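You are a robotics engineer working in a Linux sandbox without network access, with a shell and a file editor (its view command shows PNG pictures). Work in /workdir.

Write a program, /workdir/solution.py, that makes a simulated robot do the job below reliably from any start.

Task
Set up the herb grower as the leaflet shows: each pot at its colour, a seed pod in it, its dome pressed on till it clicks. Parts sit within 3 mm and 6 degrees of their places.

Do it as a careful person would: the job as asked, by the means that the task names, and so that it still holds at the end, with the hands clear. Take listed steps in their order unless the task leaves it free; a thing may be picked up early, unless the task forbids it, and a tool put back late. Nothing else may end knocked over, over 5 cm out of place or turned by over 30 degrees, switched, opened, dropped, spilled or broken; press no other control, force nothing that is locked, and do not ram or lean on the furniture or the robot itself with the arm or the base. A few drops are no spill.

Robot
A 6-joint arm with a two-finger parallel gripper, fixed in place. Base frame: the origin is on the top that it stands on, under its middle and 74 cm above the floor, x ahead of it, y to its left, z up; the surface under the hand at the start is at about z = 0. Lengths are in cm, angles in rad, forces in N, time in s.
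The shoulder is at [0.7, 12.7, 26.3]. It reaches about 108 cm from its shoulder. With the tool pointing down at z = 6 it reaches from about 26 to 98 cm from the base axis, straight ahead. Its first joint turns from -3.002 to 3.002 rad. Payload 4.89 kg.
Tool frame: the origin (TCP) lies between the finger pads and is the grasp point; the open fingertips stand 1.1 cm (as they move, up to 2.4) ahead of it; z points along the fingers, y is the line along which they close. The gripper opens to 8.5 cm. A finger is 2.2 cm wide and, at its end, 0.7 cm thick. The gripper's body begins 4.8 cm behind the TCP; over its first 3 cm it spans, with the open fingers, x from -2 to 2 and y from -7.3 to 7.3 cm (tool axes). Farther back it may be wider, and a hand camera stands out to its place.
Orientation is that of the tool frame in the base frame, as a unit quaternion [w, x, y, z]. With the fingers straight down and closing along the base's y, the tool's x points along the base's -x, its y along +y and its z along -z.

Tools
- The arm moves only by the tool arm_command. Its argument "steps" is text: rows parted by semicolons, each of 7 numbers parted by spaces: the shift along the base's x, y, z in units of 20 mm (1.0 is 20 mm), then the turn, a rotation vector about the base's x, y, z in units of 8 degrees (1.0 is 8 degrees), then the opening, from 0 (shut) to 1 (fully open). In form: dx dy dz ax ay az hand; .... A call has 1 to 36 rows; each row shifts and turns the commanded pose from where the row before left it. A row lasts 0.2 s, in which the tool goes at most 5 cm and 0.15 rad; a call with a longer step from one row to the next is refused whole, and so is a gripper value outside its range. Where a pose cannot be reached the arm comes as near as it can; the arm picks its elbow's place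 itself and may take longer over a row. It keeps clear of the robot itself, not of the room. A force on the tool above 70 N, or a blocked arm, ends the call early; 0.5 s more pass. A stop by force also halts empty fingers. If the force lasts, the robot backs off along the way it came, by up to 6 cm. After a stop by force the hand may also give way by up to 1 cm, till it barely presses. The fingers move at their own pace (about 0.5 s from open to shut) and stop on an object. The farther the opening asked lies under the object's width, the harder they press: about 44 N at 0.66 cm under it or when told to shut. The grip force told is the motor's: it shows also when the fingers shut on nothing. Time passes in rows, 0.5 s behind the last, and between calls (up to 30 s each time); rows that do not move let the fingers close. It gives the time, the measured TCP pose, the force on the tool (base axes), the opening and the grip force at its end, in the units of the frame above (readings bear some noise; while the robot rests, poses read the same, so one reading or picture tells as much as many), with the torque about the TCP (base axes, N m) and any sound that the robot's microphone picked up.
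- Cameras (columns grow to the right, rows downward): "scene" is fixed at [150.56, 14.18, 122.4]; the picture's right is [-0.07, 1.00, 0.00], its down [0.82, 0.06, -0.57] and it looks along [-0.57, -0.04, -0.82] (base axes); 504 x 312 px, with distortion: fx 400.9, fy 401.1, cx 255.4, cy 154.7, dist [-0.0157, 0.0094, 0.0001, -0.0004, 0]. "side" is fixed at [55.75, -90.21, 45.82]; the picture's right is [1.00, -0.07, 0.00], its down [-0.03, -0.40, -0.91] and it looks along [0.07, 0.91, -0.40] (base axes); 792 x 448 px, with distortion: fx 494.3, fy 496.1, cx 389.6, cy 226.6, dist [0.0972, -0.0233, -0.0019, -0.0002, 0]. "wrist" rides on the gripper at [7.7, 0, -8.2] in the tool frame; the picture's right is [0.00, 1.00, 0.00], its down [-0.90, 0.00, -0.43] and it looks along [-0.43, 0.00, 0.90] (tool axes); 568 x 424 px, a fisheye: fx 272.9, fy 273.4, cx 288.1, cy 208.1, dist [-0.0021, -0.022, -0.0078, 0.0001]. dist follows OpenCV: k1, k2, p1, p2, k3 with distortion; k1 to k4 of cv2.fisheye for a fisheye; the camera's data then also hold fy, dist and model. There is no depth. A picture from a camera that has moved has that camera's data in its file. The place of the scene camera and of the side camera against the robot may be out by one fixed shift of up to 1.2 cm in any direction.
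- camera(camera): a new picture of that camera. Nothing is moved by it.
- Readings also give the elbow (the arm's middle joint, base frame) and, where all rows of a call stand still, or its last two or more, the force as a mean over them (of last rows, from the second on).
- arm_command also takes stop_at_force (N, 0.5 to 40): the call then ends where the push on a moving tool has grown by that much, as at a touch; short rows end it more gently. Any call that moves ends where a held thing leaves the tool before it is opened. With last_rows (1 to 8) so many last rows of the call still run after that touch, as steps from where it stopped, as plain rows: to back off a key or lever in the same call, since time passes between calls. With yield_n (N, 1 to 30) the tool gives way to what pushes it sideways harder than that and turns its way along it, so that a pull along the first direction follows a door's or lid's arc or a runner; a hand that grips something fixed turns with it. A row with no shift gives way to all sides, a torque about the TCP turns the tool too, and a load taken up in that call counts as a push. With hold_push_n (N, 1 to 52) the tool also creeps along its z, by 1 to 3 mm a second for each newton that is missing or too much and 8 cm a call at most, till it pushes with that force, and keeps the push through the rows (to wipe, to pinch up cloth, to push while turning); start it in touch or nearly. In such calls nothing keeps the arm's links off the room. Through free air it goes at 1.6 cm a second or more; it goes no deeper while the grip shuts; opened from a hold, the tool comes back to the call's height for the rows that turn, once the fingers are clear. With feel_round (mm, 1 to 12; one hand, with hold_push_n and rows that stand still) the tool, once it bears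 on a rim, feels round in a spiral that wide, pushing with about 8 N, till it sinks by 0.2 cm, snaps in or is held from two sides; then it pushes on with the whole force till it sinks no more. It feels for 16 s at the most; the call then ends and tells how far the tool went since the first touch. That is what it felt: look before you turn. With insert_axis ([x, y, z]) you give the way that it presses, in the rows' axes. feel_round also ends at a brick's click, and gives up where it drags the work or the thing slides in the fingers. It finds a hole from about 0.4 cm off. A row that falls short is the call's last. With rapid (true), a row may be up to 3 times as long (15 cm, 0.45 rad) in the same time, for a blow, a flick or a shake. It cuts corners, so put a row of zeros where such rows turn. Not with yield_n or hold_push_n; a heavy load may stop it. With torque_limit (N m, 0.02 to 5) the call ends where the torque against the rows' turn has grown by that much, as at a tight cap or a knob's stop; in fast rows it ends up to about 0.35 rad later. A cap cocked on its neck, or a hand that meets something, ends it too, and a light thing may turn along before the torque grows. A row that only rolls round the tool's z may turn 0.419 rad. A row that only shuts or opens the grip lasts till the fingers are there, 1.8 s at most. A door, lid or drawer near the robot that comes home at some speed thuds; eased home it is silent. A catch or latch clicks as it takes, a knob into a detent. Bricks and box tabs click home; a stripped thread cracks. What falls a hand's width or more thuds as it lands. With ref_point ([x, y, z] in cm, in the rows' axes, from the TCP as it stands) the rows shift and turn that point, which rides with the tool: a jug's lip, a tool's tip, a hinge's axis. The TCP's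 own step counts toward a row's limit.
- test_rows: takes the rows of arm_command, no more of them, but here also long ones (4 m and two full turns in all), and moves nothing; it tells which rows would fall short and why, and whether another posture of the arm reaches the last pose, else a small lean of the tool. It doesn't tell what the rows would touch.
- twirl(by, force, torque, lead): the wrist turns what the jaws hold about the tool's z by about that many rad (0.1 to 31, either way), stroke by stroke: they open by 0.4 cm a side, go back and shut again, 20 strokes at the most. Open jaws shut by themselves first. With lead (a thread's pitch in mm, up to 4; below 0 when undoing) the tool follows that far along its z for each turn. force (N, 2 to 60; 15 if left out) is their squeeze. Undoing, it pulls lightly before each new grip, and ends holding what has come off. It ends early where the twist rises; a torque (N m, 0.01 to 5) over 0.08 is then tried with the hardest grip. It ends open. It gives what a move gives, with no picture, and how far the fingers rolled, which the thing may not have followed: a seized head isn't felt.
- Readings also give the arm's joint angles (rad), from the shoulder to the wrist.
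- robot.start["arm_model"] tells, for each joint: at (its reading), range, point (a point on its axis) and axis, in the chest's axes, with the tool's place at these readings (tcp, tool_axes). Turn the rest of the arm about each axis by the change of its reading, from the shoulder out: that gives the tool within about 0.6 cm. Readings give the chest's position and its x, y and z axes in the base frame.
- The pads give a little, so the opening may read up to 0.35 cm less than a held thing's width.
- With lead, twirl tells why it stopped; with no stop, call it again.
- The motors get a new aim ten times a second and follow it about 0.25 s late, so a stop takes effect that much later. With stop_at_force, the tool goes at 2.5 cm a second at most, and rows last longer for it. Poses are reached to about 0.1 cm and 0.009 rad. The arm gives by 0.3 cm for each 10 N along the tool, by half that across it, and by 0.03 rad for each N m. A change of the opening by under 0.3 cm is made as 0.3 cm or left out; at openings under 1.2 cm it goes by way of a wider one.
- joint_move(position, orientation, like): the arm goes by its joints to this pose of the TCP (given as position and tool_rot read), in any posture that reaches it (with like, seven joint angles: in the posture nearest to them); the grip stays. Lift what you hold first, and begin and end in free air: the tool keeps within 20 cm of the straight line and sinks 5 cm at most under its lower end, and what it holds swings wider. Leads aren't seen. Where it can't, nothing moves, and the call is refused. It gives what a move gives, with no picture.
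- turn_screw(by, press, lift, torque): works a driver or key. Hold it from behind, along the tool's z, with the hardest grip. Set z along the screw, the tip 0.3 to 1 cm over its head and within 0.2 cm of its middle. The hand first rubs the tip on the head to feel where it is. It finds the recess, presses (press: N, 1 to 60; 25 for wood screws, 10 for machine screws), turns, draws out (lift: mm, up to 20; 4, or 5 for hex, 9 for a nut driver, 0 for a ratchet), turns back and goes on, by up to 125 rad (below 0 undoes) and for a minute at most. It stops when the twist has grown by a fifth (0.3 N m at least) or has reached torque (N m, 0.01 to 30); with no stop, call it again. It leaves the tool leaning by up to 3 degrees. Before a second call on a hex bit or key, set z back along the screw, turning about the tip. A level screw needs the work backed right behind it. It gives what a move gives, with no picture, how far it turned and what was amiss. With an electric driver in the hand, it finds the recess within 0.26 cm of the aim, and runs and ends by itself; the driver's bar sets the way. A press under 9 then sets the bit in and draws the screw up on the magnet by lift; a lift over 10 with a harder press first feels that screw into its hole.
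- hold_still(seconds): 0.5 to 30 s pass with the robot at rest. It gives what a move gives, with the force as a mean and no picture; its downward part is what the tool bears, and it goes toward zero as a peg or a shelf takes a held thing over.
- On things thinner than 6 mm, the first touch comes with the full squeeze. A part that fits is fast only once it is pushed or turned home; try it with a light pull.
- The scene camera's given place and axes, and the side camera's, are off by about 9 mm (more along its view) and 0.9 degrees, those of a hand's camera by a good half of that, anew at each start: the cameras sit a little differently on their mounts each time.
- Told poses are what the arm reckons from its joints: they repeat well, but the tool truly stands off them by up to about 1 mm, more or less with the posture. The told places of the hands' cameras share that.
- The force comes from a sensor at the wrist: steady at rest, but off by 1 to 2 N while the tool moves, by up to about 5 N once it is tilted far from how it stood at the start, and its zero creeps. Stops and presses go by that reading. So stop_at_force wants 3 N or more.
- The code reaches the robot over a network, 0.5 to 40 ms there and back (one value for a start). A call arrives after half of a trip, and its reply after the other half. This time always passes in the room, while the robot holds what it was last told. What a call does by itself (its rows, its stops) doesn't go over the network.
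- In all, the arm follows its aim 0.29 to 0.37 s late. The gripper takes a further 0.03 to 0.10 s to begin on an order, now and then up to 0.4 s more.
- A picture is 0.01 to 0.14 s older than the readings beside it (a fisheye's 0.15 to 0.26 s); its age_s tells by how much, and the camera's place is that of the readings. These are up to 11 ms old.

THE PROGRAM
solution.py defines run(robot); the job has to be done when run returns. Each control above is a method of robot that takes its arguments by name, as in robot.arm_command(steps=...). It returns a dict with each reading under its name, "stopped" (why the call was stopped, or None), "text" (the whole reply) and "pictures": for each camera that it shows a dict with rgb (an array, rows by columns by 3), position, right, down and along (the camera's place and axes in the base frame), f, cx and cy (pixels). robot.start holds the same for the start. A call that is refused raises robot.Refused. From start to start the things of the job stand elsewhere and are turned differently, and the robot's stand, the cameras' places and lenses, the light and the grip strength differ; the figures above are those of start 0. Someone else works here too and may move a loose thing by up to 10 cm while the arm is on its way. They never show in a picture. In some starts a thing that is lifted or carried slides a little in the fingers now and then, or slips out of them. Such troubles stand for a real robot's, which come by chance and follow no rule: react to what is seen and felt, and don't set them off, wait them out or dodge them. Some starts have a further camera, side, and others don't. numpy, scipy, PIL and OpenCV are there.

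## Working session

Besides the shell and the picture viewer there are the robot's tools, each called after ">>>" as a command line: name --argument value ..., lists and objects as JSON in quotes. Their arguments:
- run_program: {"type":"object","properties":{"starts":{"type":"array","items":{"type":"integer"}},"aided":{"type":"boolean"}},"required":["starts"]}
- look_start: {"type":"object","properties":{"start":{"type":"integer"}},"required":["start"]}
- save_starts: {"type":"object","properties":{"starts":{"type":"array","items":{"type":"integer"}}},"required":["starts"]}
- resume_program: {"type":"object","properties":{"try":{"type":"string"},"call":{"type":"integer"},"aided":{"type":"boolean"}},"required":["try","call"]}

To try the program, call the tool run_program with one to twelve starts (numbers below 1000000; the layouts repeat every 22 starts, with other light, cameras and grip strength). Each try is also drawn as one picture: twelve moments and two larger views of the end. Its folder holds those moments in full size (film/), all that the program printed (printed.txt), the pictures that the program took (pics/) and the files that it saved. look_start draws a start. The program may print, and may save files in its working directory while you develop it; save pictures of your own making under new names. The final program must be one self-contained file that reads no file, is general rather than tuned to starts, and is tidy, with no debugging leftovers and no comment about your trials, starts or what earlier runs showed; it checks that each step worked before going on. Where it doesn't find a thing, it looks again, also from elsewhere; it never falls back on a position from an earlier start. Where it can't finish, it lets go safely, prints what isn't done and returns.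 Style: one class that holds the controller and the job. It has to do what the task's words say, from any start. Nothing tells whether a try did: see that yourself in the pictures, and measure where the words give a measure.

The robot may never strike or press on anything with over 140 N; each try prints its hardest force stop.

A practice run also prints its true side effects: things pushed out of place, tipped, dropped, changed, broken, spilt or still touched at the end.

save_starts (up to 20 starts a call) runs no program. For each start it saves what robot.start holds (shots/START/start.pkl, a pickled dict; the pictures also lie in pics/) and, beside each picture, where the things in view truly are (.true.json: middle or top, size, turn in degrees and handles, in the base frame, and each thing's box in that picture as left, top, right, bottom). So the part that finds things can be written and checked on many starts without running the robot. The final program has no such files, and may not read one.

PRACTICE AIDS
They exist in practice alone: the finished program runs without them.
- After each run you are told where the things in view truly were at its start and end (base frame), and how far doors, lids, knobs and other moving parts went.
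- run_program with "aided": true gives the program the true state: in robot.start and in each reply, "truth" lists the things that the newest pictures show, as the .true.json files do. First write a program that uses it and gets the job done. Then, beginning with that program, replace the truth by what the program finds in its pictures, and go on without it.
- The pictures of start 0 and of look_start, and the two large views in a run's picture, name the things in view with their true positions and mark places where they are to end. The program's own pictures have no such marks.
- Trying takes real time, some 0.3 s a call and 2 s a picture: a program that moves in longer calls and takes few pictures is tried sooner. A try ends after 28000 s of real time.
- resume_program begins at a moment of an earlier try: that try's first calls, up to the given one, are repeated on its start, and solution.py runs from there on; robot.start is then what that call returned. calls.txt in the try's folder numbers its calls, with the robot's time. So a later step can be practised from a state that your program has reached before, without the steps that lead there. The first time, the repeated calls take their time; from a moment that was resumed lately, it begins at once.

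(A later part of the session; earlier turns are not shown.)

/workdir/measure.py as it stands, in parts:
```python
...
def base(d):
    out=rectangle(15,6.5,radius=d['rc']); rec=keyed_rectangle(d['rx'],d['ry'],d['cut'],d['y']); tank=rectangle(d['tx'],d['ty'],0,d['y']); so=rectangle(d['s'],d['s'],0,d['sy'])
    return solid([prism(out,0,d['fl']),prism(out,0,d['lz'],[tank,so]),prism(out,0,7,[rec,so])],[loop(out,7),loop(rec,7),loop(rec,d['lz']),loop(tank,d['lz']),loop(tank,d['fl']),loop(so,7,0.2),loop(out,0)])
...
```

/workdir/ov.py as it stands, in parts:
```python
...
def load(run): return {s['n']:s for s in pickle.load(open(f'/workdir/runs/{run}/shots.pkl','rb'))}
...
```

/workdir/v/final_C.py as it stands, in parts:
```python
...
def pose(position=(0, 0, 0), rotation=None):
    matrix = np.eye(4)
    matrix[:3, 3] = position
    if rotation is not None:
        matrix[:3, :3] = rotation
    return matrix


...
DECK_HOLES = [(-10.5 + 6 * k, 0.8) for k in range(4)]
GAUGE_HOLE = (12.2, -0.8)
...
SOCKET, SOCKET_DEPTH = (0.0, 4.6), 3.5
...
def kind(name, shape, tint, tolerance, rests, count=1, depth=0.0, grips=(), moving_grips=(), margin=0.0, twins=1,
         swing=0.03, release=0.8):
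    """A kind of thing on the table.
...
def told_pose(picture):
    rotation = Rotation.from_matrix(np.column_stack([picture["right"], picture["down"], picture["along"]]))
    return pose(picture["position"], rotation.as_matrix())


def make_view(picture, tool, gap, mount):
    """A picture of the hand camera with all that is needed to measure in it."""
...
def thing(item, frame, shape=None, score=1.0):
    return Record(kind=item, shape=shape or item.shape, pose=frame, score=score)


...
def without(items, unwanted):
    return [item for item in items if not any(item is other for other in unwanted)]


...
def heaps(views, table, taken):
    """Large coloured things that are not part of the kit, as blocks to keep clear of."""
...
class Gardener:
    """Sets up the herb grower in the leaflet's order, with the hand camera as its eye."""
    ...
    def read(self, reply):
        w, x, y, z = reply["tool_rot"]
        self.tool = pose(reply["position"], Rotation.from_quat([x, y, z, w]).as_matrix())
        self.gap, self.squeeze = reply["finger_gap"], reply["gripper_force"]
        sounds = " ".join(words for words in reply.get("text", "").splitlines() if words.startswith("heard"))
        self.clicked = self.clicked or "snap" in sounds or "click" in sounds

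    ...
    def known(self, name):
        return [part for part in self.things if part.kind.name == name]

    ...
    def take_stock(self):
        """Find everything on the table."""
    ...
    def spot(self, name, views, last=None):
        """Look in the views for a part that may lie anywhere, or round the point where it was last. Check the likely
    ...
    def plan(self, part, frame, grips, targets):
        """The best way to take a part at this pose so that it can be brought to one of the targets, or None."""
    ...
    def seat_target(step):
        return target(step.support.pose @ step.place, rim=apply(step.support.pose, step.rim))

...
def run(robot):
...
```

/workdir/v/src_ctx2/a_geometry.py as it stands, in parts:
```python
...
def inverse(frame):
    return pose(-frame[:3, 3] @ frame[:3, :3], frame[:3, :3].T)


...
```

>>> run_program --starts '[507,509,510,513,515,517,519,520,523,524,525,527]' --aided false

```text
start 507: the program ran to its end; ended at 1150 s after 585 calls; force stops 0; side effects: none; picture: runs/032_start507/film.png
truly, at the start (base frame, cm): herb grower base middle [44.7, -1.0, 3.5], turned -41.0 degrees; bamboo deck middle [77.1, 7.0, 2.0], turned 130.0 degrees; water gauge middle [83.4, 30.0, 5.4], turned -140.0 degrees; green net pot middle [36.2, -27.7, 3.4], turned -136.0 degrees; peat seed pod middle [28.4, -30.5, 3.5], turned 147.0 degrees; purple net pot middle [49.7, -28.0, 2.6], turned 139.0 degrees; peat seed pod middle [45.3, -49.3, 2.7], turned 134.0 degrees; yellow net pot middle [30.6, -22.0, 3.4], turned -136.0 degrees; peat seed pod middle [20.1, -21.1, 1.4], turned 40.0 degrees; red net pot middle [45.3, -38.5, 3.4], turned 14.0 degrees; peat seed pod middle [35.7, -39.4, 3.5], turned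 -136.0 degrees; lamp post middle [95.4, 15.9, 2.4], turned 40.0 degrees; grow lamp middle [89.2, 8.4, 3.4], turned -49.0 degrees; seedling dome middle [24.0, -39.6, 2.5], turned -136.0 degrees; seedling dome middle [37.6, -53.7, 2.5], turned 114.0 degrees; seedling dome middle [18.4, -33.9, 2.5], turned -136.0 degrees
truly, at the end (base frame, cm): herb grower base middle [44.7, -1.0, 3.5], turned -41.0 degrees; bamboo deck middle [43.6, -2.1, 6.6], turned -41.0 degrees; water gauge middle [52.2, -10.8, 6.6], turned -165.0 degrees; green net pot middle [36.1, 5.4, 6.0], turned -87.0 degrees; peat seed pod middle [45.4, -2.5, 6.5], turned -101.0 degrees; purple net pot middle [40.7, 1.5, 6.0], turned 174.0 degrees; peat seed pod middle [36.1, 5.2, 6.5], turned -166.0 degrees; yellow net pot middle [45.3, -2.5, 6.0], turned -56.0 degrees; peat seed pod middle [49.9, -6.5, 6.5], turned 81.0 degrees; red net pot middle [49.8, -6.4, 6.0], turned 48.0 degrees; peat seed pod middle [40.6, 1.5, 6.5], turned -84.0 degrees; lamp post middle [47.5, 2.3, 13.5], turned 49.0 degrees; grow lamp middle [45.3, -0.1, 22.2], turned -41.0 degrees; seedling dome middle [49.8, -6.4, 9.0], turned -12.0 degrees; seedling dome middle [36.1, 5.4, 9.0], turned 163.0 degrees; seedling dome middle [45.3, -2.5, 9.0], turned -12.0 degrees
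The pod is no longer where it was seen.
The pod is no longer where it was seen.
The herb grower is set up.

start 509: the program ran to its end; ended at 990 s after 523 calls; force stops 0; side effects: none; picture: runs/032_start509/film.png
truly, at the start (base frame, cm): herb grower base middle [49.7, 2.2, 3.5], turned 148.0 degrees; bamboo deck middle [80.4, 12.8, 2.0], turned 141.0 degrees; water gauge middle [82.3, 36.6, 5.4], turned -129.0 degrees; green net pot middle [41.0, -22.6, 3.4], turned -135.0 degrees; peat seed pod middle [33.9, -25.7, 3.5], turned 77.0 degrees; purple net pot middle [52.9, -37.9, 3.4], turned -140.0 degrees; peat seed pod middle [46.3, -39.9, 3.5], turned -135.0 degrees; yellow net pot middle [35.4, -17.0, 3.4], turned -135.0 degrees; peat seed pod middle [24.4, -21.7, 3.5], turned -22.0 degrees; red net pot middle [47.1, -31.4, 3.4], turned -174.0 degrees; peat seed pod middle [40.7, -34.3, 3.5], turned -135.0 degrees; lamp post middle [96.7, 24.9, 2.4], turned 51.0 degrees; grow lamp middle [87.6, 21.8, 3.4], turned -39.0 degrees; seedling dome middle [29.0, -34.6, 2.5], turned -135.0 degrees; seedling dome middle [43.1, -45.8, 2.5], turned -78.0 degrees; seedling dome middle [23.3, -29.0, 2.5], turned -135.0 degrees
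truly, at the end (base frame, cm): herb grower base middle [49.7, 2.2, 3.5], turned 148.0 degrees; bamboo deck middle [50.4, 3.4, 6.6], turned 148.0 degrees; water gauge middle [40.4, 10.5, 6.6], turned -145.0 degrees; green net pot middle [58.9, -2.7, 6.0], turned -96.0 degrees; peat seed pod middle [58.9, -2.7, 6.5], turned 132.0 degrees; purple net pot middle [53.7, 0.4, 6.0], turned -110.0 degrees; peat seed pod middle [53.8, 0.4, 6.5], turned -90.0 degrees; yellow net pot middle [48.7, 3.6, 6.0], turned -122.0 degrees; peat seed pod middle [43.6, 6.6, 6.5], turned 30.0 degrees; red net pot middle [43.6, 6.7, 6.0], turned -145.0 degrees; peat seed pod middle [48.6, 3.5, 6.5], turned -87.0 degrees; lamp post middle [47.4, -1.6, 13.5], turned 148.0 degrees; grow lamp middle [49.2, 1.2, 22.2], turned 148.0 degrees; seedling dome middle [58.9, -2.7, 9.0], turned -62.0 degrees; seedling dome middle [48.7, 3.6, 9.0], turned -37.0 degrees; seedling dome middle [43.6, 6.7, 9.0], turned -61.0 degrees
The dome is no longer where it was seen.
The herb grower is set up.

start 510: the program ran to its end; ended at 954 s after 506 calls; force stops 0; side effects: none; picture: runs/032_start510/film.png
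truly, at the start (base frame, cm): herb grower base middle [52.8, 5.8, 3.5], turned -64.0 degrees; bamboo deck middle [87.8, 18.7, 2.0], turned 137.0 degrees; water gauge middle [91.4, 42.3, 5.4], turned -133.0 degrees; green net pot middle [49.5, -15.4, 3.4], turned 106.0 degrees; peat seed pod middle [43.8, -19.4, 3.5], turned -36.0 degrees; purple net pot middle [64.6, -18.8, 2.6], turned 8.0 degrees; peat seed pod middle [55.1, -37.3, 3.5], turned -64.0 degrees; yellow net pot middle [42.4, -9.9, 3.4], turned -135.0 degrees; peat seed pod middle [34.5, -16.5, 3.5], turned -177.0 degrees; red net pot middle [57.1, -24.2, 3.4], turned 31.0 degrees; peat seed pod middle [50.5, -29.0, 3.5], turned 37.0 degrees; lamp post middle [104.9, 29.7, 2.4], turned 47.0 degrees; grow lamp middle [92.8, 29.9, 3.4], turned -41.0 degrees; seedling dome middle [36.1, -27.6, 2.5], turned -135.0 degrees; seedling dome middle [48.7, -44.8, 2.2], turned -26.0 degrees; seedling dome middle [30.4, -21.9, 2.5], turned -135.0 degrees
truly, at the end (base frame, cm): herb grower base middle [52.8, 5.8, 3.5], turned -64.0 degrees; bamboo deck middle [51.5, 5.1, 6.6], turned -64.0 degrees; water gauge middle [56.2, -6.2, 6.6], turned -168.0 degrees; green net pot middle [47.7, 14.9, 6.0], turned 132.0 degrees; peat seed pod middle [47.6, 14.8, 6.5], turned 12.0 degrees; purple net pot middle [50.3, 9.6, 6.0], turned -2.0 degrees; peat seed pod middle [50.3, 9.6, 6.5], turned -17.0 degrees; yellow net pot middle [52.9, 4.1, 6.0], turned -109.0 degrees; peat seed pod middle [55.6, -1.4, 6.5], turned -135.0 degrees; red net pot middle [55.6, -1.3, 6.0], turned -4.0 degrees; peat seed pod middle [52.8, 4.0, 6.5], turned 97.0 degrees; lamp post middle [56.8, 7.7, 13.5], turned 116.0 degrees; grow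 lamp middle [53.8, 6.3, 22.2], turned -64.0 degrees; seedling dome middle [50.3, 9.6, 9.0], turned -94.0 degrees; seedling dome middle [47.7, 14.9, 9.0], turned 26.0 degrees; seedling dome middle [55.6, -1.3, 9.0], turned -109.0 degrees
The herb grower is set up.

start 513: the program ran to its end; ended at 896 s after 468 calls; force stops 0; side effects: herb pod on the floor; picture: runs/032_start513/film.png
truly, at the start (base frame, cm): herb grower base middle [55.5, 9.0, 3.5], turned 51.0 degrees; bamboo deck middle [87.1, 22.1, 2.0], turned 129.0 degrees; water gauge middle [93.7, 45.0, 5.4], turned -141.0 degrees; green net pot middle [48.1, -15.5, 3.4], turned -135.0 degrees; peat seed pod middle [40.2, -21.3, 3.5], turned 169.0 degrees; purple net pot middle [63.0, -28.2, 3.4], turned -29.0 degrees; peat seed pod middle [60.0, -36.6, 2.7], turned 41.0 degrees; yellow net pot middle [42.3, -5.5, 3.4], turned 41.0 degrees; peat seed pod middle [38.5, -12.2, 3.5], turned -173.0 degrees; red net pot middle [53.7, -21.2, 3.4], turned -135.0 degrees; peat seed pod middle [48.7, -24.0, 3.5], turned 45.0 degrees; lamp post middle [105.5, 30.7, 2.4], turned 39.0 degrees; grow lamp middle [96.0, 29.4, 3.4], turned -51.0 degrees; seedling dome middle [36.1, -27.6, 2.5], turned -135.0 degrees; seedling dome middle [42.1, -51.1, 1.7], turned 128.0 degrees; seedling dome middle [30.4, -21.9, 2.5], turned -135.0 degrees
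truly, at the end (base frame, cm): herb grower base middle [55.5, 9.0, 3.5], turned 51.0 degrees; bamboo deck middle [56.6, 8.1, 6.6], turned 51.0 degrees; water gauge middle [64.9, 17.1, 6.6], turned -159.0 degrees; green net pot middle [49.4, 0.4, 6.0], turned -129.0 degrees; peat seed pod middle [49.5, 0.4, 6.5], turned -167.0 degrees; purple net pot middle [53.2, 5.0, 6.0], turned 7.0 degrees; peat seed pod middle [67.0, -33.1, -72.6], turned 46.0 degrees; yellow net pot middle [56.8, 9.6, 6.0], turned 21.0 degrees; peat seed pod middle [56.8, 9.6, 6.5], turned -143.0 degrees; red net pot middle [60.7, 14.4, 6.0], turned -114.0 degrees; peat seed pod middle [53.0, 4.9, 6.5], turned 83.0 degrees; lamp post middle [105.5, 30.7, 2.4], turned 39.0 degrees; grow lamp middle [96.0, 29.4, 3.4], turned -51.0 degrees; seedling dome middle [36.1, -27.6, 2.5], turned -135.0 degrees; seedling dome middle [42.1, -51.1, 1.7], turned 128.0 degrees; seedling dome middle [30.4, -21.9, 2.5], turned -135.0 degrees
The pod has slipped out of the fingers.
Stopped: no pod was found. Not fitted: lamp, post, pod, dome, dome, dome, dome.

start 515: the program ran to its end; ended at 1155 s after 590 calls; force stops 0; side effects: none; picture: runs/032_start515/film.png
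truly, at the start (base frame, cm): herb grower base middle [51.7, 12.3, 3.5], turned -122.0 degrees; bamboo deck middle [88.0, 17.5, 2.0], turned 138.0 degrees; water gauge middle [91.3, 41.1, 5.4], turned -132.0 degrees; green net pot middle [48.1, -15.5, 3.4], turned -135.0 degrees; peat seed pod middle [41.5, -23.3, 3.5], turned 153.0 degrees; purple net pot middle [61.7, -27.2, 3.4], turned 171.0 degrees; peat seed pod middle [53.4, -32.9, 3.5], turned -135.0 degrees; yellow net pot middle [38.9, -13.4, 3.4], turned 170.0 degrees; peat seed pod middle [25.6, -1.0, 2.7], turned -175.0 degrees; red net pot middle [53.7, -21.2, 3.4], turned -135.0 degrees; peat seed pod middle [47.7, -27.2, 3.5], turned -135.0 degrees; lamp post middle [105.0, 28.7, 2.4], turned 48.0 degrees; grow lamp middle [95.8, 26.0, 3.4], turned -42.0 degrees; seedling dome middle [36.1, -27.6, 2.5], turned -135.0 degrees; seedling dome middle [32.4, -37.3, 1.7], turned 55.0 degrees; seedling dome middle [31.9, -18.6, 2.5], turned -15.0 degrees
truly, at the end (base frame, cm): herb grower base middle [51.7, 12.3, 3.5], turned -122.0 degrees; bamboo deck middle [50.4, 13.0, 6.6], turned -122.0 degrees; water gauge middle [43.3, 3.1, 6.6], turned 124.0 degrees; green net pot middle [56.6, 21.5, 6.0], turned -92.0 degrees; peat seed pod middle [53.5, 16.4, 6.5], turned -147.0 degrees; purple net pot middle [53.4, 16.4, 6.0], turned -177.0 degrees; peat seed pod middle [50.4, 11.3, 6.5], turned -79.0 degrees; yellow net pot middle [50.3, 11.3, 6.0], turned -130.0 degrees; peat seed pod middle [47.0, 6.2, 6.5], turned 177.0 degrees; red net pot middle [47.0, 6.2, 6.0], turned -92.0 degrees; peat seed pod middle [56.5, 21.5, 6.5], turned -77.0 degrees; lamp post middle [55.4, 10.0, 13.5], turned 58.0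 degrees; grow lamp middle [52.6, 11.7, 22.2], turned -122.0 degrees; seedling dome middle [50.3, 11.3, 9.0], turned -47.0 degrees; seedling dome middle [53.4, 16.4, 9.0], turned 128.0 degrees; seedling dome middle [47.0, 6.2, 9.0], turned 28.0 degrees
The herb grower is set up.

start 517: the program ran to its end; ended at 1065 s after 568 calls; force stops 0; side effects: none; picture: runs/032_start517/film.png
truly, at the start (base frame, cm): herb grower base middle [48.8, 2.1, 3.5], turned 45.0 degrees; bamboo deck middle [82.6, 10.0, 2.0], turned 140.0 degrees; water gauge middle [85.0, 33.7, 5.4], turned -130.0 degrees; green net pot middle [39.6, -22.2, 3.4], turned -132.0 degrees; peat seed pod middle [34.0, -28.6, 3.5], turned -132.0 degrees; purple net pot middle [56.0, -34.1, 3.4], turned 35.0 degrees; peat seed pod middle [48.7, -38.8, 3.5], turned 15.0 degrees; yellow net pot middle [37.0, -14.7, 3.4], turned 59.0 degrees; peat seed pod middle [25.8, -21.4, 3.5], turned -112.0 degrees; red net pot middle [45.6, -27.6, 3.4], turned -132.0 degrees; peat seed pod middle [42.3, -35.1, 3.5], turned 96.0 degrees; lamp post middle [99.2, 21.8, 2.4], turned 50.0 degrees; grow lamp middle [90.1, 18.8, 3.4], turned -40.0 degrees; seedling dome middle [28.3, -34.9, 2.5], turned -132.0 degrees; seedling dome middle [34.0, -57.4, 1.7], turned -133.0 degrees; seedling dome middle [22.3, -29.6, 2.5], turned -132.0 degrees
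truly, at the end (base frame, cm): herb grower base middle [48.8, 2.1, 3.5], turned 45.0 degrees; bamboo deck middle [49.8, 1.1, 6.6], turned 45.0 degrees; water gauge middle [59.0, 9.2, 6.6], turned -145.0 degrees; green net pot middle [41.9, -5.8, 6.0], turned -100.0 degrees; peat seed pod middle [46.1, -1.7, 6.5], turned -69.0 degrees; purple net pot middle [46.1, -1.5, 6.0], turned 96.0 degrees; peat seed pod middle [41.9, -5.7, 6.5], turned 44.0 degrees; yellow net pot middle [50.3, 2.7, 6.0], turned 58.0 degrees; peat seed pod middle [54.5, 7.1, 6.5], turned -58.0 degrees; red net pot middle [54.5, 7.1, 6.0], turned -105.0 degrees; peat seed pod middle [50.3, 2.6, 6.5], turned 149.0 degrees; lamp post middle [45.7, 5.3, 13.5], turned 45.0 degrees; grow lamp middle [48.1, 3.0, 22.2], turned 45.0 degrees; seedling dome middle [50.3, 2.7, 9.0], turned 17.0 degrees; seedling dome middle [41.9, -5.8, 9.0], turned -92.0 degrees; seedling dome middle [54.5, 7.1, 9.0], turned -146.0 degrees
The dome is no longer where it was seen.
The dome has slipped out of the fingers.
The herb grower is set up.

start 519: the program ran to its end; ended at 1078 s after 543 calls; force stops 0; side effects: none; picture: runs/032_start519/film.png
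truly, at the start (base frame, cm): herb grower base middle [48.7, 0.8, 3.5], turned 45.0 degrees; bamboo deck middle [80.7, 16.1, 2.0], turned 119.0 degrees; water gauge middle [91.5, 37.4, 5.4], turned -151.0 degrees; green net pot middle [41.0, -22.6, 3.4], turned -135.0 degrees; peat seed pod middle [35.0, -28.6, 3.5], turned -135.0 degrees; purple net pot middle [54.9, -23.5, 2.6], turned -53.0 degrees; peat seed pod middle [48.4, -47.0, 2.7], turned -29.0 degrees; yellow net pot middle [35.4, -17.0, 3.4], turned -135.0 degrees; peat seed pod middle [24.8, -16.4, 1.4], turned -131.0 degrees; red net pot middle [47.9, -34.7, 3.4], turned -123.0 degrees; peat seed pod middle [38.5, -33.5, 3.5], turned 90.0 degrees; lamp post middle [100.4, 21.1, 2.4], turned 29.0 degrees; grow lamp middle [90.8, 21.6, 3.4], turned -61.0 degrees; seedling dome middle [29.0, -34.6, 2.5], turned -135.0 degrees; seedling dome middle [31.6, -50.0, 1.7], turned 149.0 degrees; seedling dome middle [23.9, -28.3, 2.5], turned -56.0 degrees
truly, at the end (base frame, cm): herb grower base middle [48.7, 0.8, 3.5], turned 45.0 degrees; bamboo deck middle [49.7, -0.2, 6.6], turned 45.0 degrees; water gauge middle [58.9, 7.9, 6.6], turned 178.0 degrees; green net pot middle [41.9, -7.0, 6.0], turned -105.0 degrees; peat seed pod middle [41.8, -7.1, 6.5], turned -105.0 degrees; purple net pot middle [46.0, -2.8, 6.0], turned -19.0 degrees; peat seed pod middle [50.2, 1.3, 6.5], turned 18.0 degrees; yellow net pot middle [50.3, 1.4, 6.0], turned -149.0 degrees; peat seed pod middle [54.6, 5.7, 6.5], turned -61.0 degrees; red net pot middle [54.5, 5.8, 6.0], turned -76.0 degrees; peat seed pod middle [45.9, -3.0, 6.5], turned 117.0 degrees; lamp post middle [45.6, 4.0, 13.5], turned 45.0 degrees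; grow lamp middle [47.9, 1.7, 22.2], turned 45.0 degrees; seedling dome middle [41.9, -7.0, 9.0], turned -60.0 degrees; seedling dome middle [46.0, -2.8, 9.0], turned -149.0 degrees; seedling dome middle [54.5, 5.8, 9.0], turned -26.0 degrees
The dome is no longer where it was seen.
The herb grower is set up.

start 520: the program ran to its end; ended at 1087 s after 552 calls; force stops 0; side effects: none; picture: runs/032_start520/film.png
truly, at the start (base frame, cm): herb grower base middle [47.9, -1.9, 3.5], turned 40.0 degrees; bamboo deck middle [77.9, 9.3, 2.0], turned 130.0 degrees; water gauge middle [84.5, 32.2, 5.4], turned -140.0 degrees; green net pot middle [36.0, -27.2, 3.4], turned -133.0 degrees; peat seed pod middle [29.0, -30.6, 3.5], turned -155.0 degrees; purple net pot middle [49.5, -35.7, 3.4], turned -13.0 degrees; peat seed pod middle [45.4, -42.1, 3.5], turned 7.0 degrees; yellow net pot middle [32.0, -15.2, 3.4], turned -174.0 degrees; peat seed pod middle [22.1, -23.1, 3.5], turned 74.0 degrees; red net pot middle [42.2, -31.8, 3.4], turned -139.0 degrees; peat seed pod middle [34.5, -34.8, 3.5], turned 146.0 degrees; lamp post middle [96.2, 18.0, 2.4], turned 40.0 degrees; grow lamp middle [86.8, 16.6, 3.4], turned -50.0 degrees; seedling dome middle [24.2, -37.0, 2.5], turned -139.0 degrees; seedling dome middle [38.5, -48.9, 2.5], turned -107.0 degrees; seedling dome middle [16.3, -27.4, 2.5], turned 169.0 degrees
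truly, at the end (base frame, cm): herb grower base middle [47.9, -1.9, 3.5], turned 40.0 degrees; bamboo deck middle [48.8, -3.1, 6.6], turned 40.0 degrees; water gauge middle [58.7, 4.2, 6.6], turned -162.0 degrees; green net pot middle [40.3, -9.2, 6.0], turned -90.0 degrees; peat seed pod middle [49.6, -1.5, 6.5], turned -87.0 degrees; purple net pot middle [44.9, -5.3, 6.0], turned -18.0 degrees; peat seed pod middle [44.8, -5.4, 6.5], turned 44.0 degrees; yellow net pot middle [49.5, -1.5, 6.0], turned -178.0 degrees; peat seed pod middle [54.1, 2.3, 6.5], turned 116.0 degrees; red net pot middle [54.1, 2.3, 6.0], turned -82.0 degrees; peat seed pod middle [40.1, -9.2, 6.5], turned -166.0 degrees; lamp post middle [45.1, 1.4, 13.5], turned 40.0 degrees; grow lamp middle [47.2, -1.1, 22.2], turned 40.0 degrees; seedling dome middle [49.5, -1.5, 9.0], turned 7.0 degrees; seedling dome middle [40.3, -9.2, 9.0], turned -81.0 degrees; seedling dome middle [54.1, 2.3, 9.0], turned -137.0 degrees
The green pot has slipped out of the fingers.
The dome has slipped out of the fingers.
The herb grower is set up.

start 523: the program ran to its end; ended at 1048 s after 550 calls; force stops 0; side effects: none; picture: runs/032_start523/film.png
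truly, at the start (base frame, cm): herb grower base middle [56.3, 7.6, 3.5], turned 41.0 degrees; bamboo deck middle [88.8, 21.7, 2.0], turned 141.0 degrees; water gauge middle [90.9, 45.5, 5.4], turned -129.0 degrees; green net pot middle [48.7, -14.1, 3.4], turned -39.0 degrees; peat seed pod middle [42.1, -21.6, 3.5], turned -135.0 degrees; purple net pot middle [66.0, -17.0, 2.6], turned 66.0 degrees; peat seed pod middle [57.7, -37.0, 2.7], turned 42.0 degrees; yellow net pot middle [42.4, -9.9, 3.4], turned -135.0 degrees; peat seed pod middle [29.6, -11.8, 1.4], turned -117.0 degrees; red net pot middle [53.7, -21.2, 3.4], turned -135.0 degrees; peat seed pod middle [48.4, -24.9, 3.5], turned -177.0 degrees; lamp post middle [105.2, 33.7, 2.4], turned 51.0 degrees; grow lamp middle [96.1, 30.6, 3.4], turned -39.0 degrees; seedling dome middle [36.1, -27.6, 2.5], turned -135.0 degrees; seedling dome middle [51.8, -40.7, 2.5], turned 88.0 degrees; seedling dome middle [27.4, -21.8, 2.5], turned 101.0 degrees
truly, at the end (base frame, cm): herb grower base middle [56.3, 7.6, 3.5], turned 41.0 degrees; bamboo deck middle [57.2, 6.4, 6.6], turned 41.0 degrees; water gauge middle [67.0, 13.8, 6.6], turned -164.0 degrees; green net pot middle [48.8, 0.2, 6.0], turned -27.0 degrees; peat seed pod middle [53.3, 4.1, 6.5], turned -95.0 degrees; purple net pot middle [53.3, 4.1, 6.0], turned 91.0 degrees; peat seed pod middle [48.7, 0.2, 6.5], turned 66.0 degrees; yellow net pot middle [58.0, 8.0, 6.0], turned -109.0 degrees; peat seed pod middle [62.4, 11.9, 6.5], turned 11.0 degrees; red net pot middle [62.4, 11.9, 6.0], turned -124.0 degrees; peat seed pod middle [58.0, 8.0, 6.5], turned -140.0 degrees; lamp post middle [53.5, 10.9, 13.5], turned 41.0 degrees; grow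 lamp middle [55.6, 8.4, 22.2], turned 41.0 degrees; seedling dome middle [58.0, 8.0, 9.0], turned -89.0 degrees; seedling dome middle [48.8, 0.2, 9.0], turned 144.0 degrees; seedling dome middle [62.4, 11.9, 9.0], turned 127.0 degrees
The dome is no longer where it was seen.
The herb grower is set up.

start 524: the program ran to its end; ended at 1187 s after 588 calls; force stops 0; side effects: none; picture: runs/032_start524/film.png
truly, at the start (base frame, cm): herb grower base middle [55.3, 8.9, 3.5], turned 47.0 degrees; bamboo deck middle [86.0, 20.4, 2.0], turned 122.0 degrees; water gauge middle [95.5, 42.3, 5.4], turned -148.0 degrees; green net pot middle [48.1, -15.5, 3.4], turned -135.0 degrees; peat seed pod middle [42.1, -21.6, 3.5], turned -135.0 degrees; purple net pot middle [69.9, -13.0, 2.6], turned -16.0 degrees; peat seed pod middle [56.9, -38.5, 2.7], turned -169.0 degrees; yellow net pot middle [42.4, -9.9, 3.4], turned -135.0 degrees; peat seed pod middle [36.8, -13.9, 3.5], turned 8.0 degrees; red net pot middle [52.9, -22.5, 3.4], turned 141.0 degrees; peat seed pod middle [47.7, -27.2, 3.5], turned -135.0 degrees; lamp post middle [105.3, 26.7, 2.4], turned 32.0 degrees; grow lamp middle [95.8, 26.6, 3.4], turned -58.0 degrees; seedling dome middle [36.1, -27.6, 2.5], turned -135.0 degrees; seedling dome middle [50.0, -41.8, 2.5], turned -15.0 degrees; seedling dome middle [29.9, -18.9, 2.5], turned 135.0 degrees
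truly, at the end (base frame, cm): herb grower base middle [55.3, 8.9, 3.5], turned 47.0 degrees; bamboo deck middle [56.4, 7.9, 6.6], turned 48.0 degrees; water gauge middle [65.2, 16.3, 6.6], turned -175.0 degrees; green net pot middle [48.7, 0.7, 6.0], turned -118.0 degrees; peat seed pod middle [52.8, 5.1, 6.5], turned -87.0 degrees; purple net pot middle [52.8, 5.1, 6.0], turned 1.0 degrees; peat seed pod middle [48.7, 0.8, 6.5], turned -138.0 degrees; yellow net pot middle [56.9, 9.5, 6.0], turned -102.0 degrees; peat seed pod middle [60.9, 13.9, 6.5], turned 51.0 degrees; red net pot middle [60.9, 13.9, 6.0], turned 158.0 degrees; peat seed pod middle [56.9, 9.5, 6.5], turned -88.0 degrees; lamp post middle [63.3, -0.1, 5.2], turned 49.0 degrees; grow lamp middle [95.8, 26.6, 3.4], turned -58.0 degrees; seedling dome middle [48.7, 0.7, 9.0], turned -88.0 degrees; seedling dome middle [56.9, 9.5, 9.0], turned 33.0 degrees; seedling dome middle [60.9, 13.9, 9.0], turned 167.0 degrees
The post is no longer where it was seen.
Stopped: the post could not be fitted. Not fitted: lamp, post.

start 525: the program ran to its end; ended at 1119 s after 565 calls; force stops 0; side effects: none; picture: runs/032_start525/film.png
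truly, at the start (base frame, cm): herb grower base middle [57.7, 7.9, 3.5], turned 50.0 degrees; bamboo deck middle [89.6, 19.7, 2.0], turned 138.0 degrees; water gauge middle [92.8, 43.4, 5.4], turned -132.0 degrees; green net pot middle [47.4, -15.0, 3.4], turned -136.0 degrees; peat seed pod middle [41.2, -20.9, 3.5], turned -136.0 degrees; purple net pot middle [66.5, -21.1, 2.6], turned -48.0 degrees; peat seed pod middle [53.7, -34.9, 3.5], turned 162.0 degrees; yellow net pot middle [44.7, -8.3, 3.4], turned -61.0 degrees; peat seed pod middle [32.9, -5.9, 1.4], turned 38.0 degrees; red net pot middle [54.6, -20.5, 3.4], turned 79.0 degrees; peat seed pod middle [43.5, -25.9, 3.5], turned 10.0 degrees; lamp post middle [106.5, 31.0, 2.4], turned 48.0 degrees; grow lamp middle [97.3, 28.3, 3.4], turned -42.0 degrees; seedling dome middle [35.1, -26.8, 2.5], turned -136.0 degrees; seedling dome middle [47.4, -44.0, 2.3], turned 135.0 degrees; seedling dome middle [29.6, -21.0, 2.5], turned -136.0 degrees
truly, at the end (base frame, cm): herb grower base middle [57.7, 7.9, 3.5], turned 50.0 degrees; bamboo deck middle [58.8, 7.0, 6.6], turned 50.0 degrees; water gauge middle [67.4, 15.8, 6.6], turned -158.0 degrees; green net pot middle [51.5, -0.6, 6.0], turned -115.0 degrees; peat seed pod middle [51.4, -0.6, 6.5], turned -117.0 degrees; purple net pot middle [55.3, 4.0, 6.0], turned -32.0 degrees; peat seed pod middle [59.2, 8.5, 6.5], turned -143.0 degrees; yellow net pot middle [59.3, 8.6, 6.0], turned -57.0 degrees; peat seed pod middle [63.2, 13.2, 6.5], turned 19.0 degrees; red net pot middle [63.1, 13.3, 6.0], turned 113.0 degrees; peat seed pod middle [55.2, 4.0, 6.5], turned 67.0 degrees; lamp post middle [54.3, 10.8, 13.5], turned 50.0 degrees; grow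 lamp middle [56.8, 8.6, 22.2], turned 50.0 degrees; seedling dome middle [59.3, 8.6, 9.0], turned -26.0 degrees; seedling dome middle [55.3, 4.0, 9.0], turned 140.0 degrees; seedling dome middle [63.1, 13.3, 9.0], turned -57.0 degrees
The pod has slipped out of the fingers.
The herb grower is set up.

start 527: the program ran to its end; ended at 1095 s after 551 calls; force stops 0; side effects: none; picture: runs/032_start527/film.png
truly, at the start (base frame, cm): herb grower base middle [50.1, 0.9, 3.5], turned 41.0 degrees; bamboo deck middle [80.9, 12.7, 2.0], turned 134.0 degrees; water gauge middle [85.7, 36.1, 5.4], turned -136.0 degrees; green net pot middle [45.6, -25.4, 3.4], turned 167.0 degrees; peat seed pod middle [32.3, -27.9, 3.5], turned 83.0 degrees; purple net pot middle [66.1, -22.8, 2.6], turned -22.0 degrees; peat seed pod middle [55.5, -41.6, 2.7], turned -88.0 degrees; yellow net pot middle [35.4, -17.0, 3.4], turned -135.0 degrees; peat seed pod middle [29.9, -20.7, 3.5], turned -50.0 degrees; red net pot middle [49.2, -34.6, 3.4], turned -148.0 degrees; peat seed pod middle [39.5, -33.7, 3.5], turned 110.0 degrees; lamp post middle [98.5, 22.8, 2.4], turned 44.0 degrees; grow lamp middle [89.2, 20.7, 3.4], turned -46.0 degrees; seedling dome middle [30.3, -34.9, 2.5], turned 123.0 degrees; seedling dome middle [41.5, -52.5, 2.2], turned -172.0 degrees; seedling dome middle [21.8, -30.3, 2.5], turned 117.0 degrees
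truly, at the end (base frame, cm): herb grower base middle [50.1, 0.9, 3.5], turned 41.0 degrees; bamboo deck middle [51.0, -0.3, 6.6], turned 41.0 degrees; water gauge middle [60.9, 7.1, 6.6], turned -140.0 degrees; green net pot middle [42.6, -6.6, 6.0], turned 164.0 degrees; peat seed pod middle [47.2, -2.6, 6.5], turned 144.0 degrees; purple net pot middle [47.2, -2.6, 6.0], turned -21.0 degrees; peat seed pod middle [51.7, 1.2, 6.5], turned -44.0 degrees; yellow net pot middle [51.7, 1.3, 6.0], turned -138.0 degrees; peat seed pod middle [56.1, 5.2, 6.5], turned 12.0 degrees; red net pot middle [56.1, 5.2, 6.0], turned -72.0 degrees; peat seed pod middle [42.6, -6.7, 6.5], turned 147.0 degrees; lamp post middle [47.2, 4.2, 13.5], turned 131.0 degrees; grow lamp middle [49.3, 1.7, 22.2], turned 41.0 degrees; seedling dome middle [51.7, 1.3, 9.0], turned -167.0 degrees; seedling dome middle [42.6, -6.6, 9.0], turned -128.0 degrees; seedling dome middle [56.1, 5.2, 9.0], turned -156.0 degrees
The purple pot is no longer where it was seen.
The post has slipped out of the fingers.
The herb grower is set up.
```

```bash
cd /workdir && md5sum solution.py v/final_C.py; cat > pl.py <<'P'
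import json,glob,numpy as np,sys
fs=sorted(glob.glob(f'runs/{sys.argv[1]}/pics/*wrist.json'),key=lambda f:int(f.split('/')[-1].split('_')[0]))
cams=[l.split() for l in open(f'runs/{sys.argv[1]}/calls.txt') if l.split()[-1]=='camera']
fs=fs[len(fs)-len(cams):]
a,b=float(sys.argv[2]),float(sys.argv[3])
for c,f in zip(cams,fs):
    if a<=float(c[1])<=b:
        d=json.load(open(f)); print('c%s t%.0f #%s'%(c[0],float(c[1]),f.split('/')[-1][:-11]),'%.0f,%.0f,%.0f'%tuple(d['position']),end=' | ')
P
python3 pl.py 032_start524 820 1200; echo; echo; python3 pl.py 032_start513 400 640
```

```text
810d44d0f71dc2085bbc1b9f98eb0c82  solution.py
810d44d0f71dc2085bbc1b9f98eb0c82  v/final_C.py
c439 t824 #485 55,2,38 | c442 t828 #488 67,-14,38 | c445 t834 #491 66,19,38 | c448 t843 #494 73,10,19 | c452 t849 #498 62,3,37 | c455 t853 #501 69,-8,37 | c458 t858 #504 69,13,37 | c461 t884 #508 48,-1,38 | c464 t888 #511 59,-18,38 | c467 t894 #514 60,16,38 | c470 t908 #517 66,-9,18 | c473 t911 #520 66,-9,14 | c480 t927 #527 55,9,50 | c483 t933 #531 55,8,50 | c487 t943 #535 55,10,50 | c490 t949 #538 55,9,50 | c493 t954 #541 55,9,50 | c497 t965 #545 56,9,50 | c501 t975 #549 55,9,50 | c504 t981 #553 55,8,50 | c508 t991 #557 55,9,50 | c511 t997 #560 55,9,50 | c514 t1003 #563 55,8,50 | c518 t1013 #567 55,9,50 | c522 t1023 #571 55,9,50 | c525 t1029 #574 55,8,50 | c529 t1039 #579 55,9,50 | c532 t1045 #582 55,9,50 | c535 t1050 #585 55,9,50 | c539 t1060 #589 55,9,50 | c543 t1071 #593 55,9,50 | c546 t1077 #596 55,8,50 | c550 t1087 #600 55,9,50 | c553 t1093 #604 55,9,50 | c556 t1098 #607 55,9,50 | c560 t1108 #611 55,9,50 | c564 t1119 #615 55,9,50 | c567 t1125 #618 55,8,50 | c571 t1135 #622 55,9,50 | c574 t1141 #625 55,9,50 | c577 t1146 #628 55,9,50 | c581 t1156 #633 56,9,50 | 

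c215 t407 #247 46,6,28 | c218 t411 #250 46,6,24 | c227 t425 #260 46,6,25 | c230 t432 #263 56,-30,21 | c233 t436 #266 56,-30,17 | c242 t451 #276 53,-20,36 | c245 t455 #279 56,-32,36 | c248 t461 #282 63,-13,36 | c252 t479 #287 30,14,44 | c255 t482 #290 33,-8,44 | c258 t485 #293 20,-25,44 | c261 t488 #296 35,-38,44 | c264 t492 #299 50,-20,44 | c267 t495 #302 54,3,44 | c270 t498 #305 47,25,44 | c273 t501 #309 69,36,44 | c276 t506 #312 78,10,44 | c279 t509 #315 76,-18,44 | c282 t540 #319 80,43,17 | c285 t543 #322 91,34,17 | c288 t546 #325 85,38,17 | c292 t558 #329 33,9,44 | c295 t561 #332 31,-13,44 | c298 t564 #335 15,-27,44 | c301 t567 #339 28,-43,44 | c304 t570 #342 45,-28,44 | c307 t573 #345 54,-6,44 | c310 t576 #348 51,17,44 | c313 t580 #351 74,23,44 | c316 t583 #354 78,-4,44 | c319 t587 #357 71,-31,44 | c323 t617 #362 27,18,44 | c326 t620 #365 34,-2,44 | c329 t624 #368 24,-22,44 | c332 t627 #371 42,-32,44 | c335 t630 #374 53,-11,44 | c338 t633 #377 53,12,44 | c341 t636 #380 41,33,44 | c344 t639 #383 61,47,44 | 
```

View /workdir/runs/032_start524/film.png

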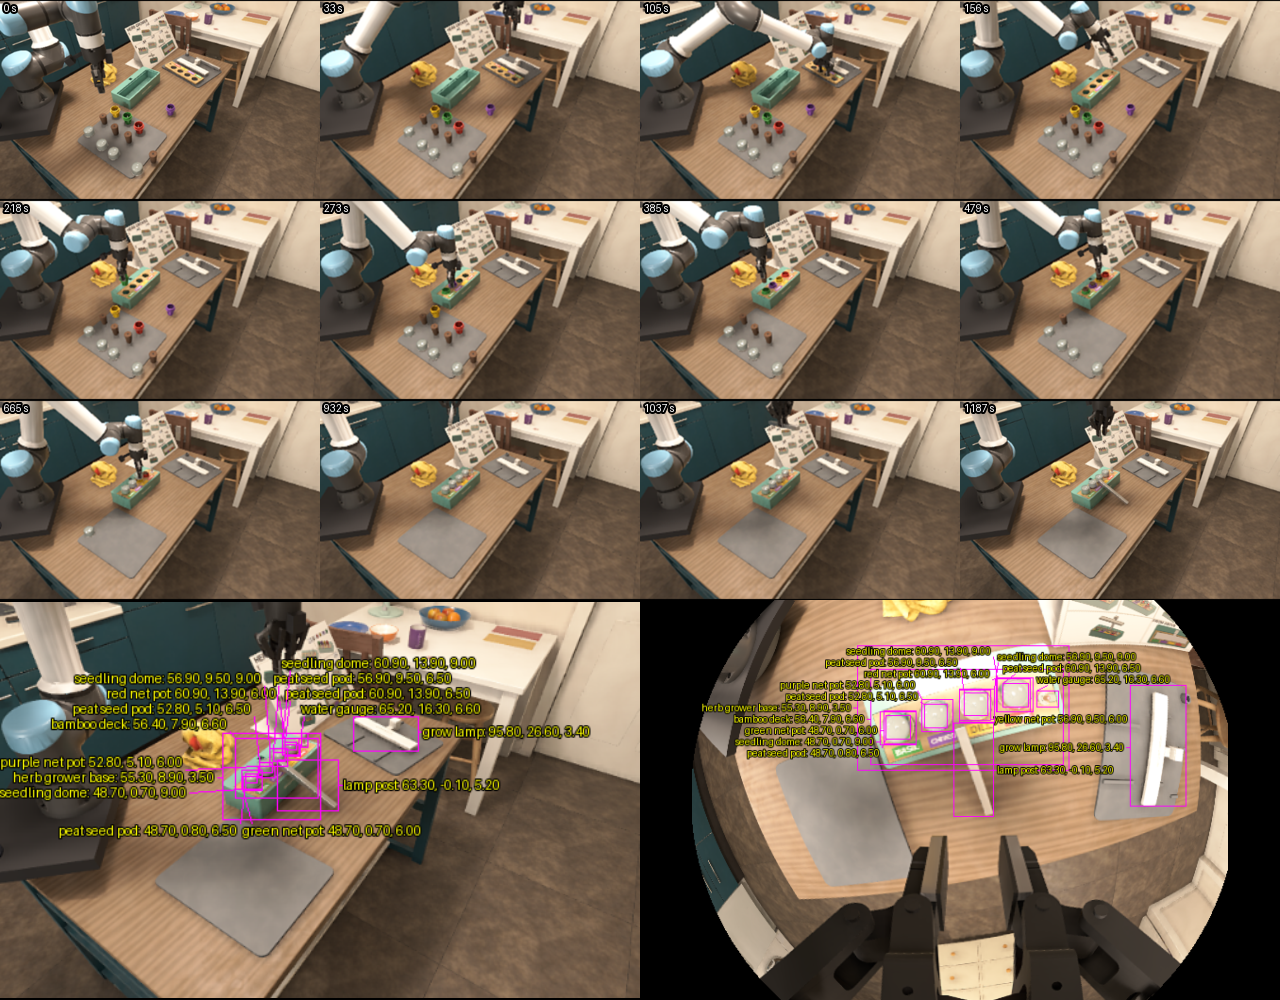

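View /workdir/runs/032_start513/film.png

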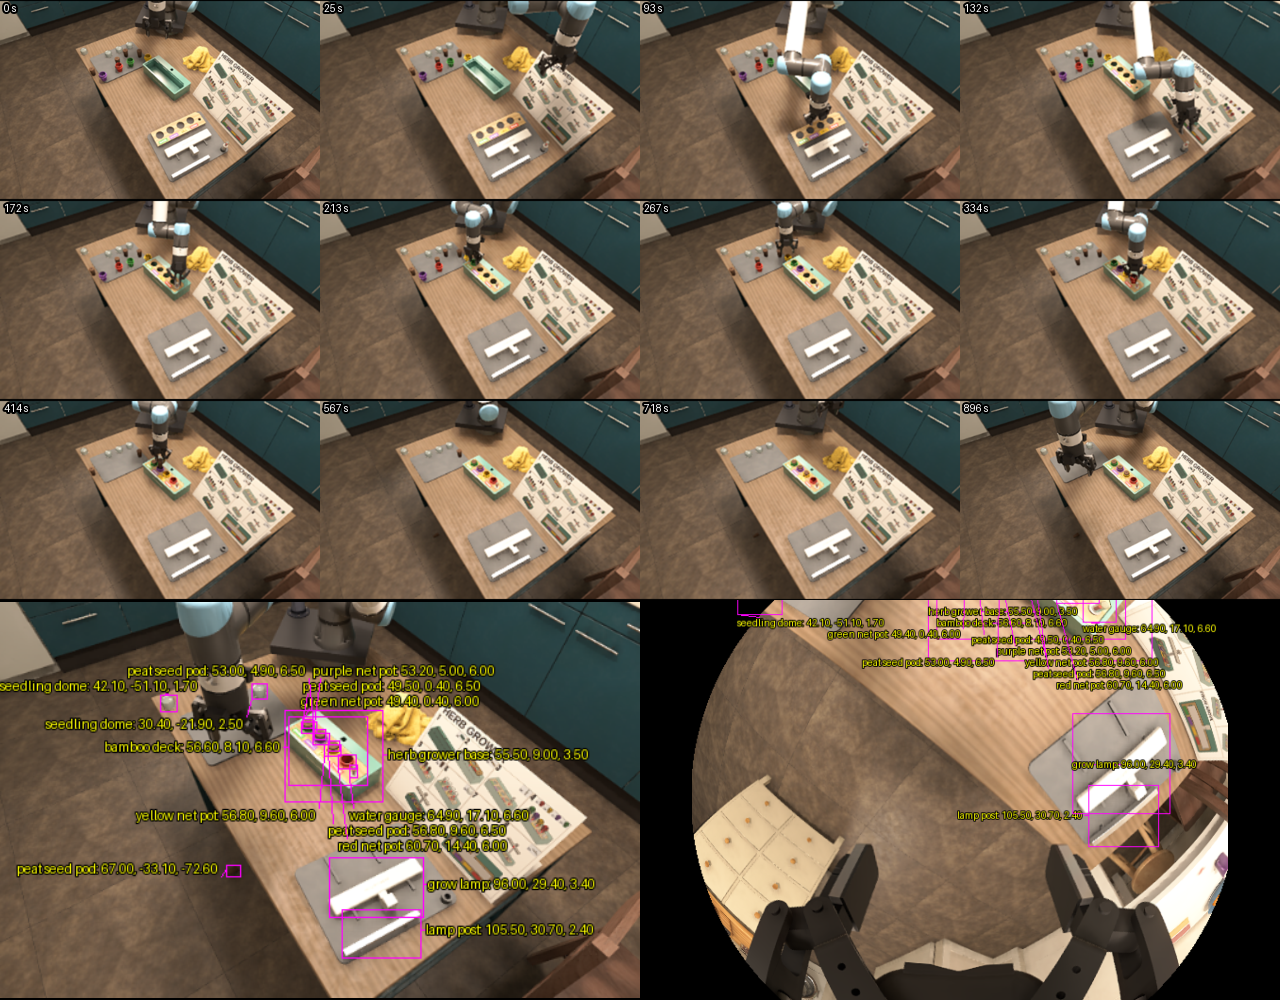

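```bash
cd /workdir && cat > rec.py <<'P'
"""rebuild(run): an offline Gardener with the stock of an unlogged run; V(n) gives picture file n as a view"""
import glob,json,pickle,cv2,os
exec(''.join(open(f).read() for f in sorted(glob.glob('src/*.py'))))
def rebuild(run):
    st=pickle.load(open('shots/%d/start.pkl'%(int(run.split('start')[1])%22),'rb'))
    g=Gardener(Record(start=st))
    def V(n,gap=8.5):
        f=f'runs/{run}/pics/{n:03d}_wrist.json'; d=json.load(open(f)); d['rgb']=cv2.imread(f[:-4]+'png')[...,::-1]
        return make_view(d,told_pose(d)@inverse(g.camera_in_tool),gap,g.mount)
    ns=sorted(int(f.split('/')[-1].split('_')[0]) for f in glob.glob(f'runs/{run}/pics/*wrist.json'))[1:]
    cache=f'v/rec_{run}.pkl'
    if os.path.exists(cache):
        g.mount,g.table,T,g.outline=pickle.load(open(cache,'rb')); g.overview=[V(n) for n in ns[:13]]
        g.things=[thing(g.kinds[n],P,g.kinds[n].rests[0].shape if n=='gauge' else None) for n,P in T]; g.base=g.things[0]; g.built=[g.base]
        g.things+=heaps(g.overview,g.table,g.things); g.stock=[Record(**vars(t)) for t in g.things]
    else:
        q=iter(ns); g.survey=lambda swing=0:[V(next(q)) for _ in range(10)]; g.look_at=lambda *a,**k:[V(next(q))]
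        g.take_stock(); del g.survey,g.look_at
        pickle.dump((g.mount,g.table,[(t.kind.name,t.pose) for t in g.things if t.kind.name!='heap'],g.outline),open(cache,'wb'))
    return g,V
def assemble(g):
    B=g.base.pose; D=B@pose((0,-1.5,6.2)); new={'deck':[D],'gauge':[D@pose((*GAUGE_HOLE,.8-4.95))],'pod':[],'dome':[]}
    for c,h in zip(('green','purple','yellow','red'),DECK_HOLES):
        P=D@pose((*h,.8-3.58)); new[c+' pot']=[P]; new['pod'].append(P@pose((0,0,.38))); new['dome'].append(P@pose((0,0,3.9)))
    for t in g.things:
        if new.get(t.kind.name): t.pose=new[t.kind.name].pop(); t.shape=t.kind.shape; g.built.append(t)
def fmt(x): return '<%.2f %.2f %.2f z[%.2f %.2f %.2f]>'%(*x[:3,3],*x[:3,2])
P
cat > t58.py <<'P'
from rec import *
g,V=rebuild('032_start524'); print([(t.kind.name,t.pose[:2,3].round().tolist()) for t in g.things]); assemble(g)
g.post_axis=g.known('post')[0].pose[:3,2]; g.things=without(g.things,g.known('post'))
g.look_at=lambda *a,**k:[V(n) for n in (508,511,514)]
print(g.spot('post',[V(n) for n in (498,501,504)],np.array([72,3,1.])))
post=g.known('post')[0]; print(fmt(post.pose),post.score)
pickle.dump(post.pose,open('v/p524.pkl','wb'))
step=Record(name='post',support=g.base,place=pose((*SOCKET,3.5)),rim=np.array((*SOCKET,7)),extent=8)
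p=g.plan(post,post.pose,post.kind.grips,[g.seat_target(step)]); print('direct',p and (p.cost,fmt(p.tool)))
print('seen tools',fmt(V(517).tool),fmt(V(520).tool))
P
OMP_NUM_THREADS=4 python3 t58.py; python3 - <<'P'
import cv2,numpy as np
T=[]
for n in (485,494,498,508,517,520,527,531):
    im=cv2.imread(f'/workdir/runs/032_start524/pics/{n}_wrist.png'); im=cv2.resize(im,None,fx=.7,fy=.7,interpolation=cv2.INTER_AREA); cv2.putText(im,str(n),(5,22),0,.8,(0,0,255),2); T.append(im)
cv2.imwrite('/workdir/v/l524.png',np.vstack([np.hstack(T[i:i+4]) for i in (0,4)]))
P
sed -n 470,490p runs/032_start524/calls.txt | awk '{printf "%s:%s:%s ",$1,$2,substr($4,1,1)}'; tail -12 runs/032_start524/calls.txt | awk '{printf "%s:%s:%s ",$1,$2,substr($4,1,1)}'
```

```text
[('base', [55.0, 9.0]), ('deck', [86.0, 20.0]), ('leaflet', [78.0, 42.0]), ('heap', [35.0, 28.0]), ('lamp', [96.0, 26.0]), ('post', [100.0, 35.0]), ('green pot', [48.0, -16.0]), ('purple pot', [70.0, -13.0]), ('yellow pot', [42.0, -10.0]), ('red pot', [53.0, -23.0]), ('pod', [42.0, -22.0]), ('pod', [37.0, -14.0]), ('pod', [48.0, -27.0]), ('pod', [57.0, -39.0]), ('dome', [41.0, -33.0]), ('dome', [30.0, -19.0]), ('dome', [50.0, -42.0]), ('dome', [36.0, -28.0]), ('gauge', [95.0, 42.0])]
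True
<66.29 8.66 0.66 z[-0.04 -1.00 0.01]> 0.7706384919189965
direct (np.float64(0.3701979043154685), '<65.86 -3.15 2.56 z[0.03 0.70 -0.71]>')
seen tools <65.91 -1.44 9.51 z[0.00 -0.01 -1.00]> <65.94 -1.33 5.62 z[0.00 -0.01 -1.00]>
470:907.9:c 471:910.2:a 472:911.2:h 473:911.2:c 474:914.2:a 475:915.5:a 476:917.1:a 477:919.4:a 478:926.0:a 479:927.0:h 480:927.0:c 481:931.7:a 482:932.7:h 483:932.7:c 484:940.9:a 485:941.8:a 486:942.8:h 487:942.8:c 488:947.9:a 489:948.9:h 490:948.9:c 577:1146.5:c 578:1154.7:a 579:1155.5:a 580:1156.5:h 581:1156.5:c 582:1159.7:a 583:1168.8:a 584:1176.6:a 585:1182.2:a 586:1183.9:a 587:1185.3:a 588:1186.9:a 
```

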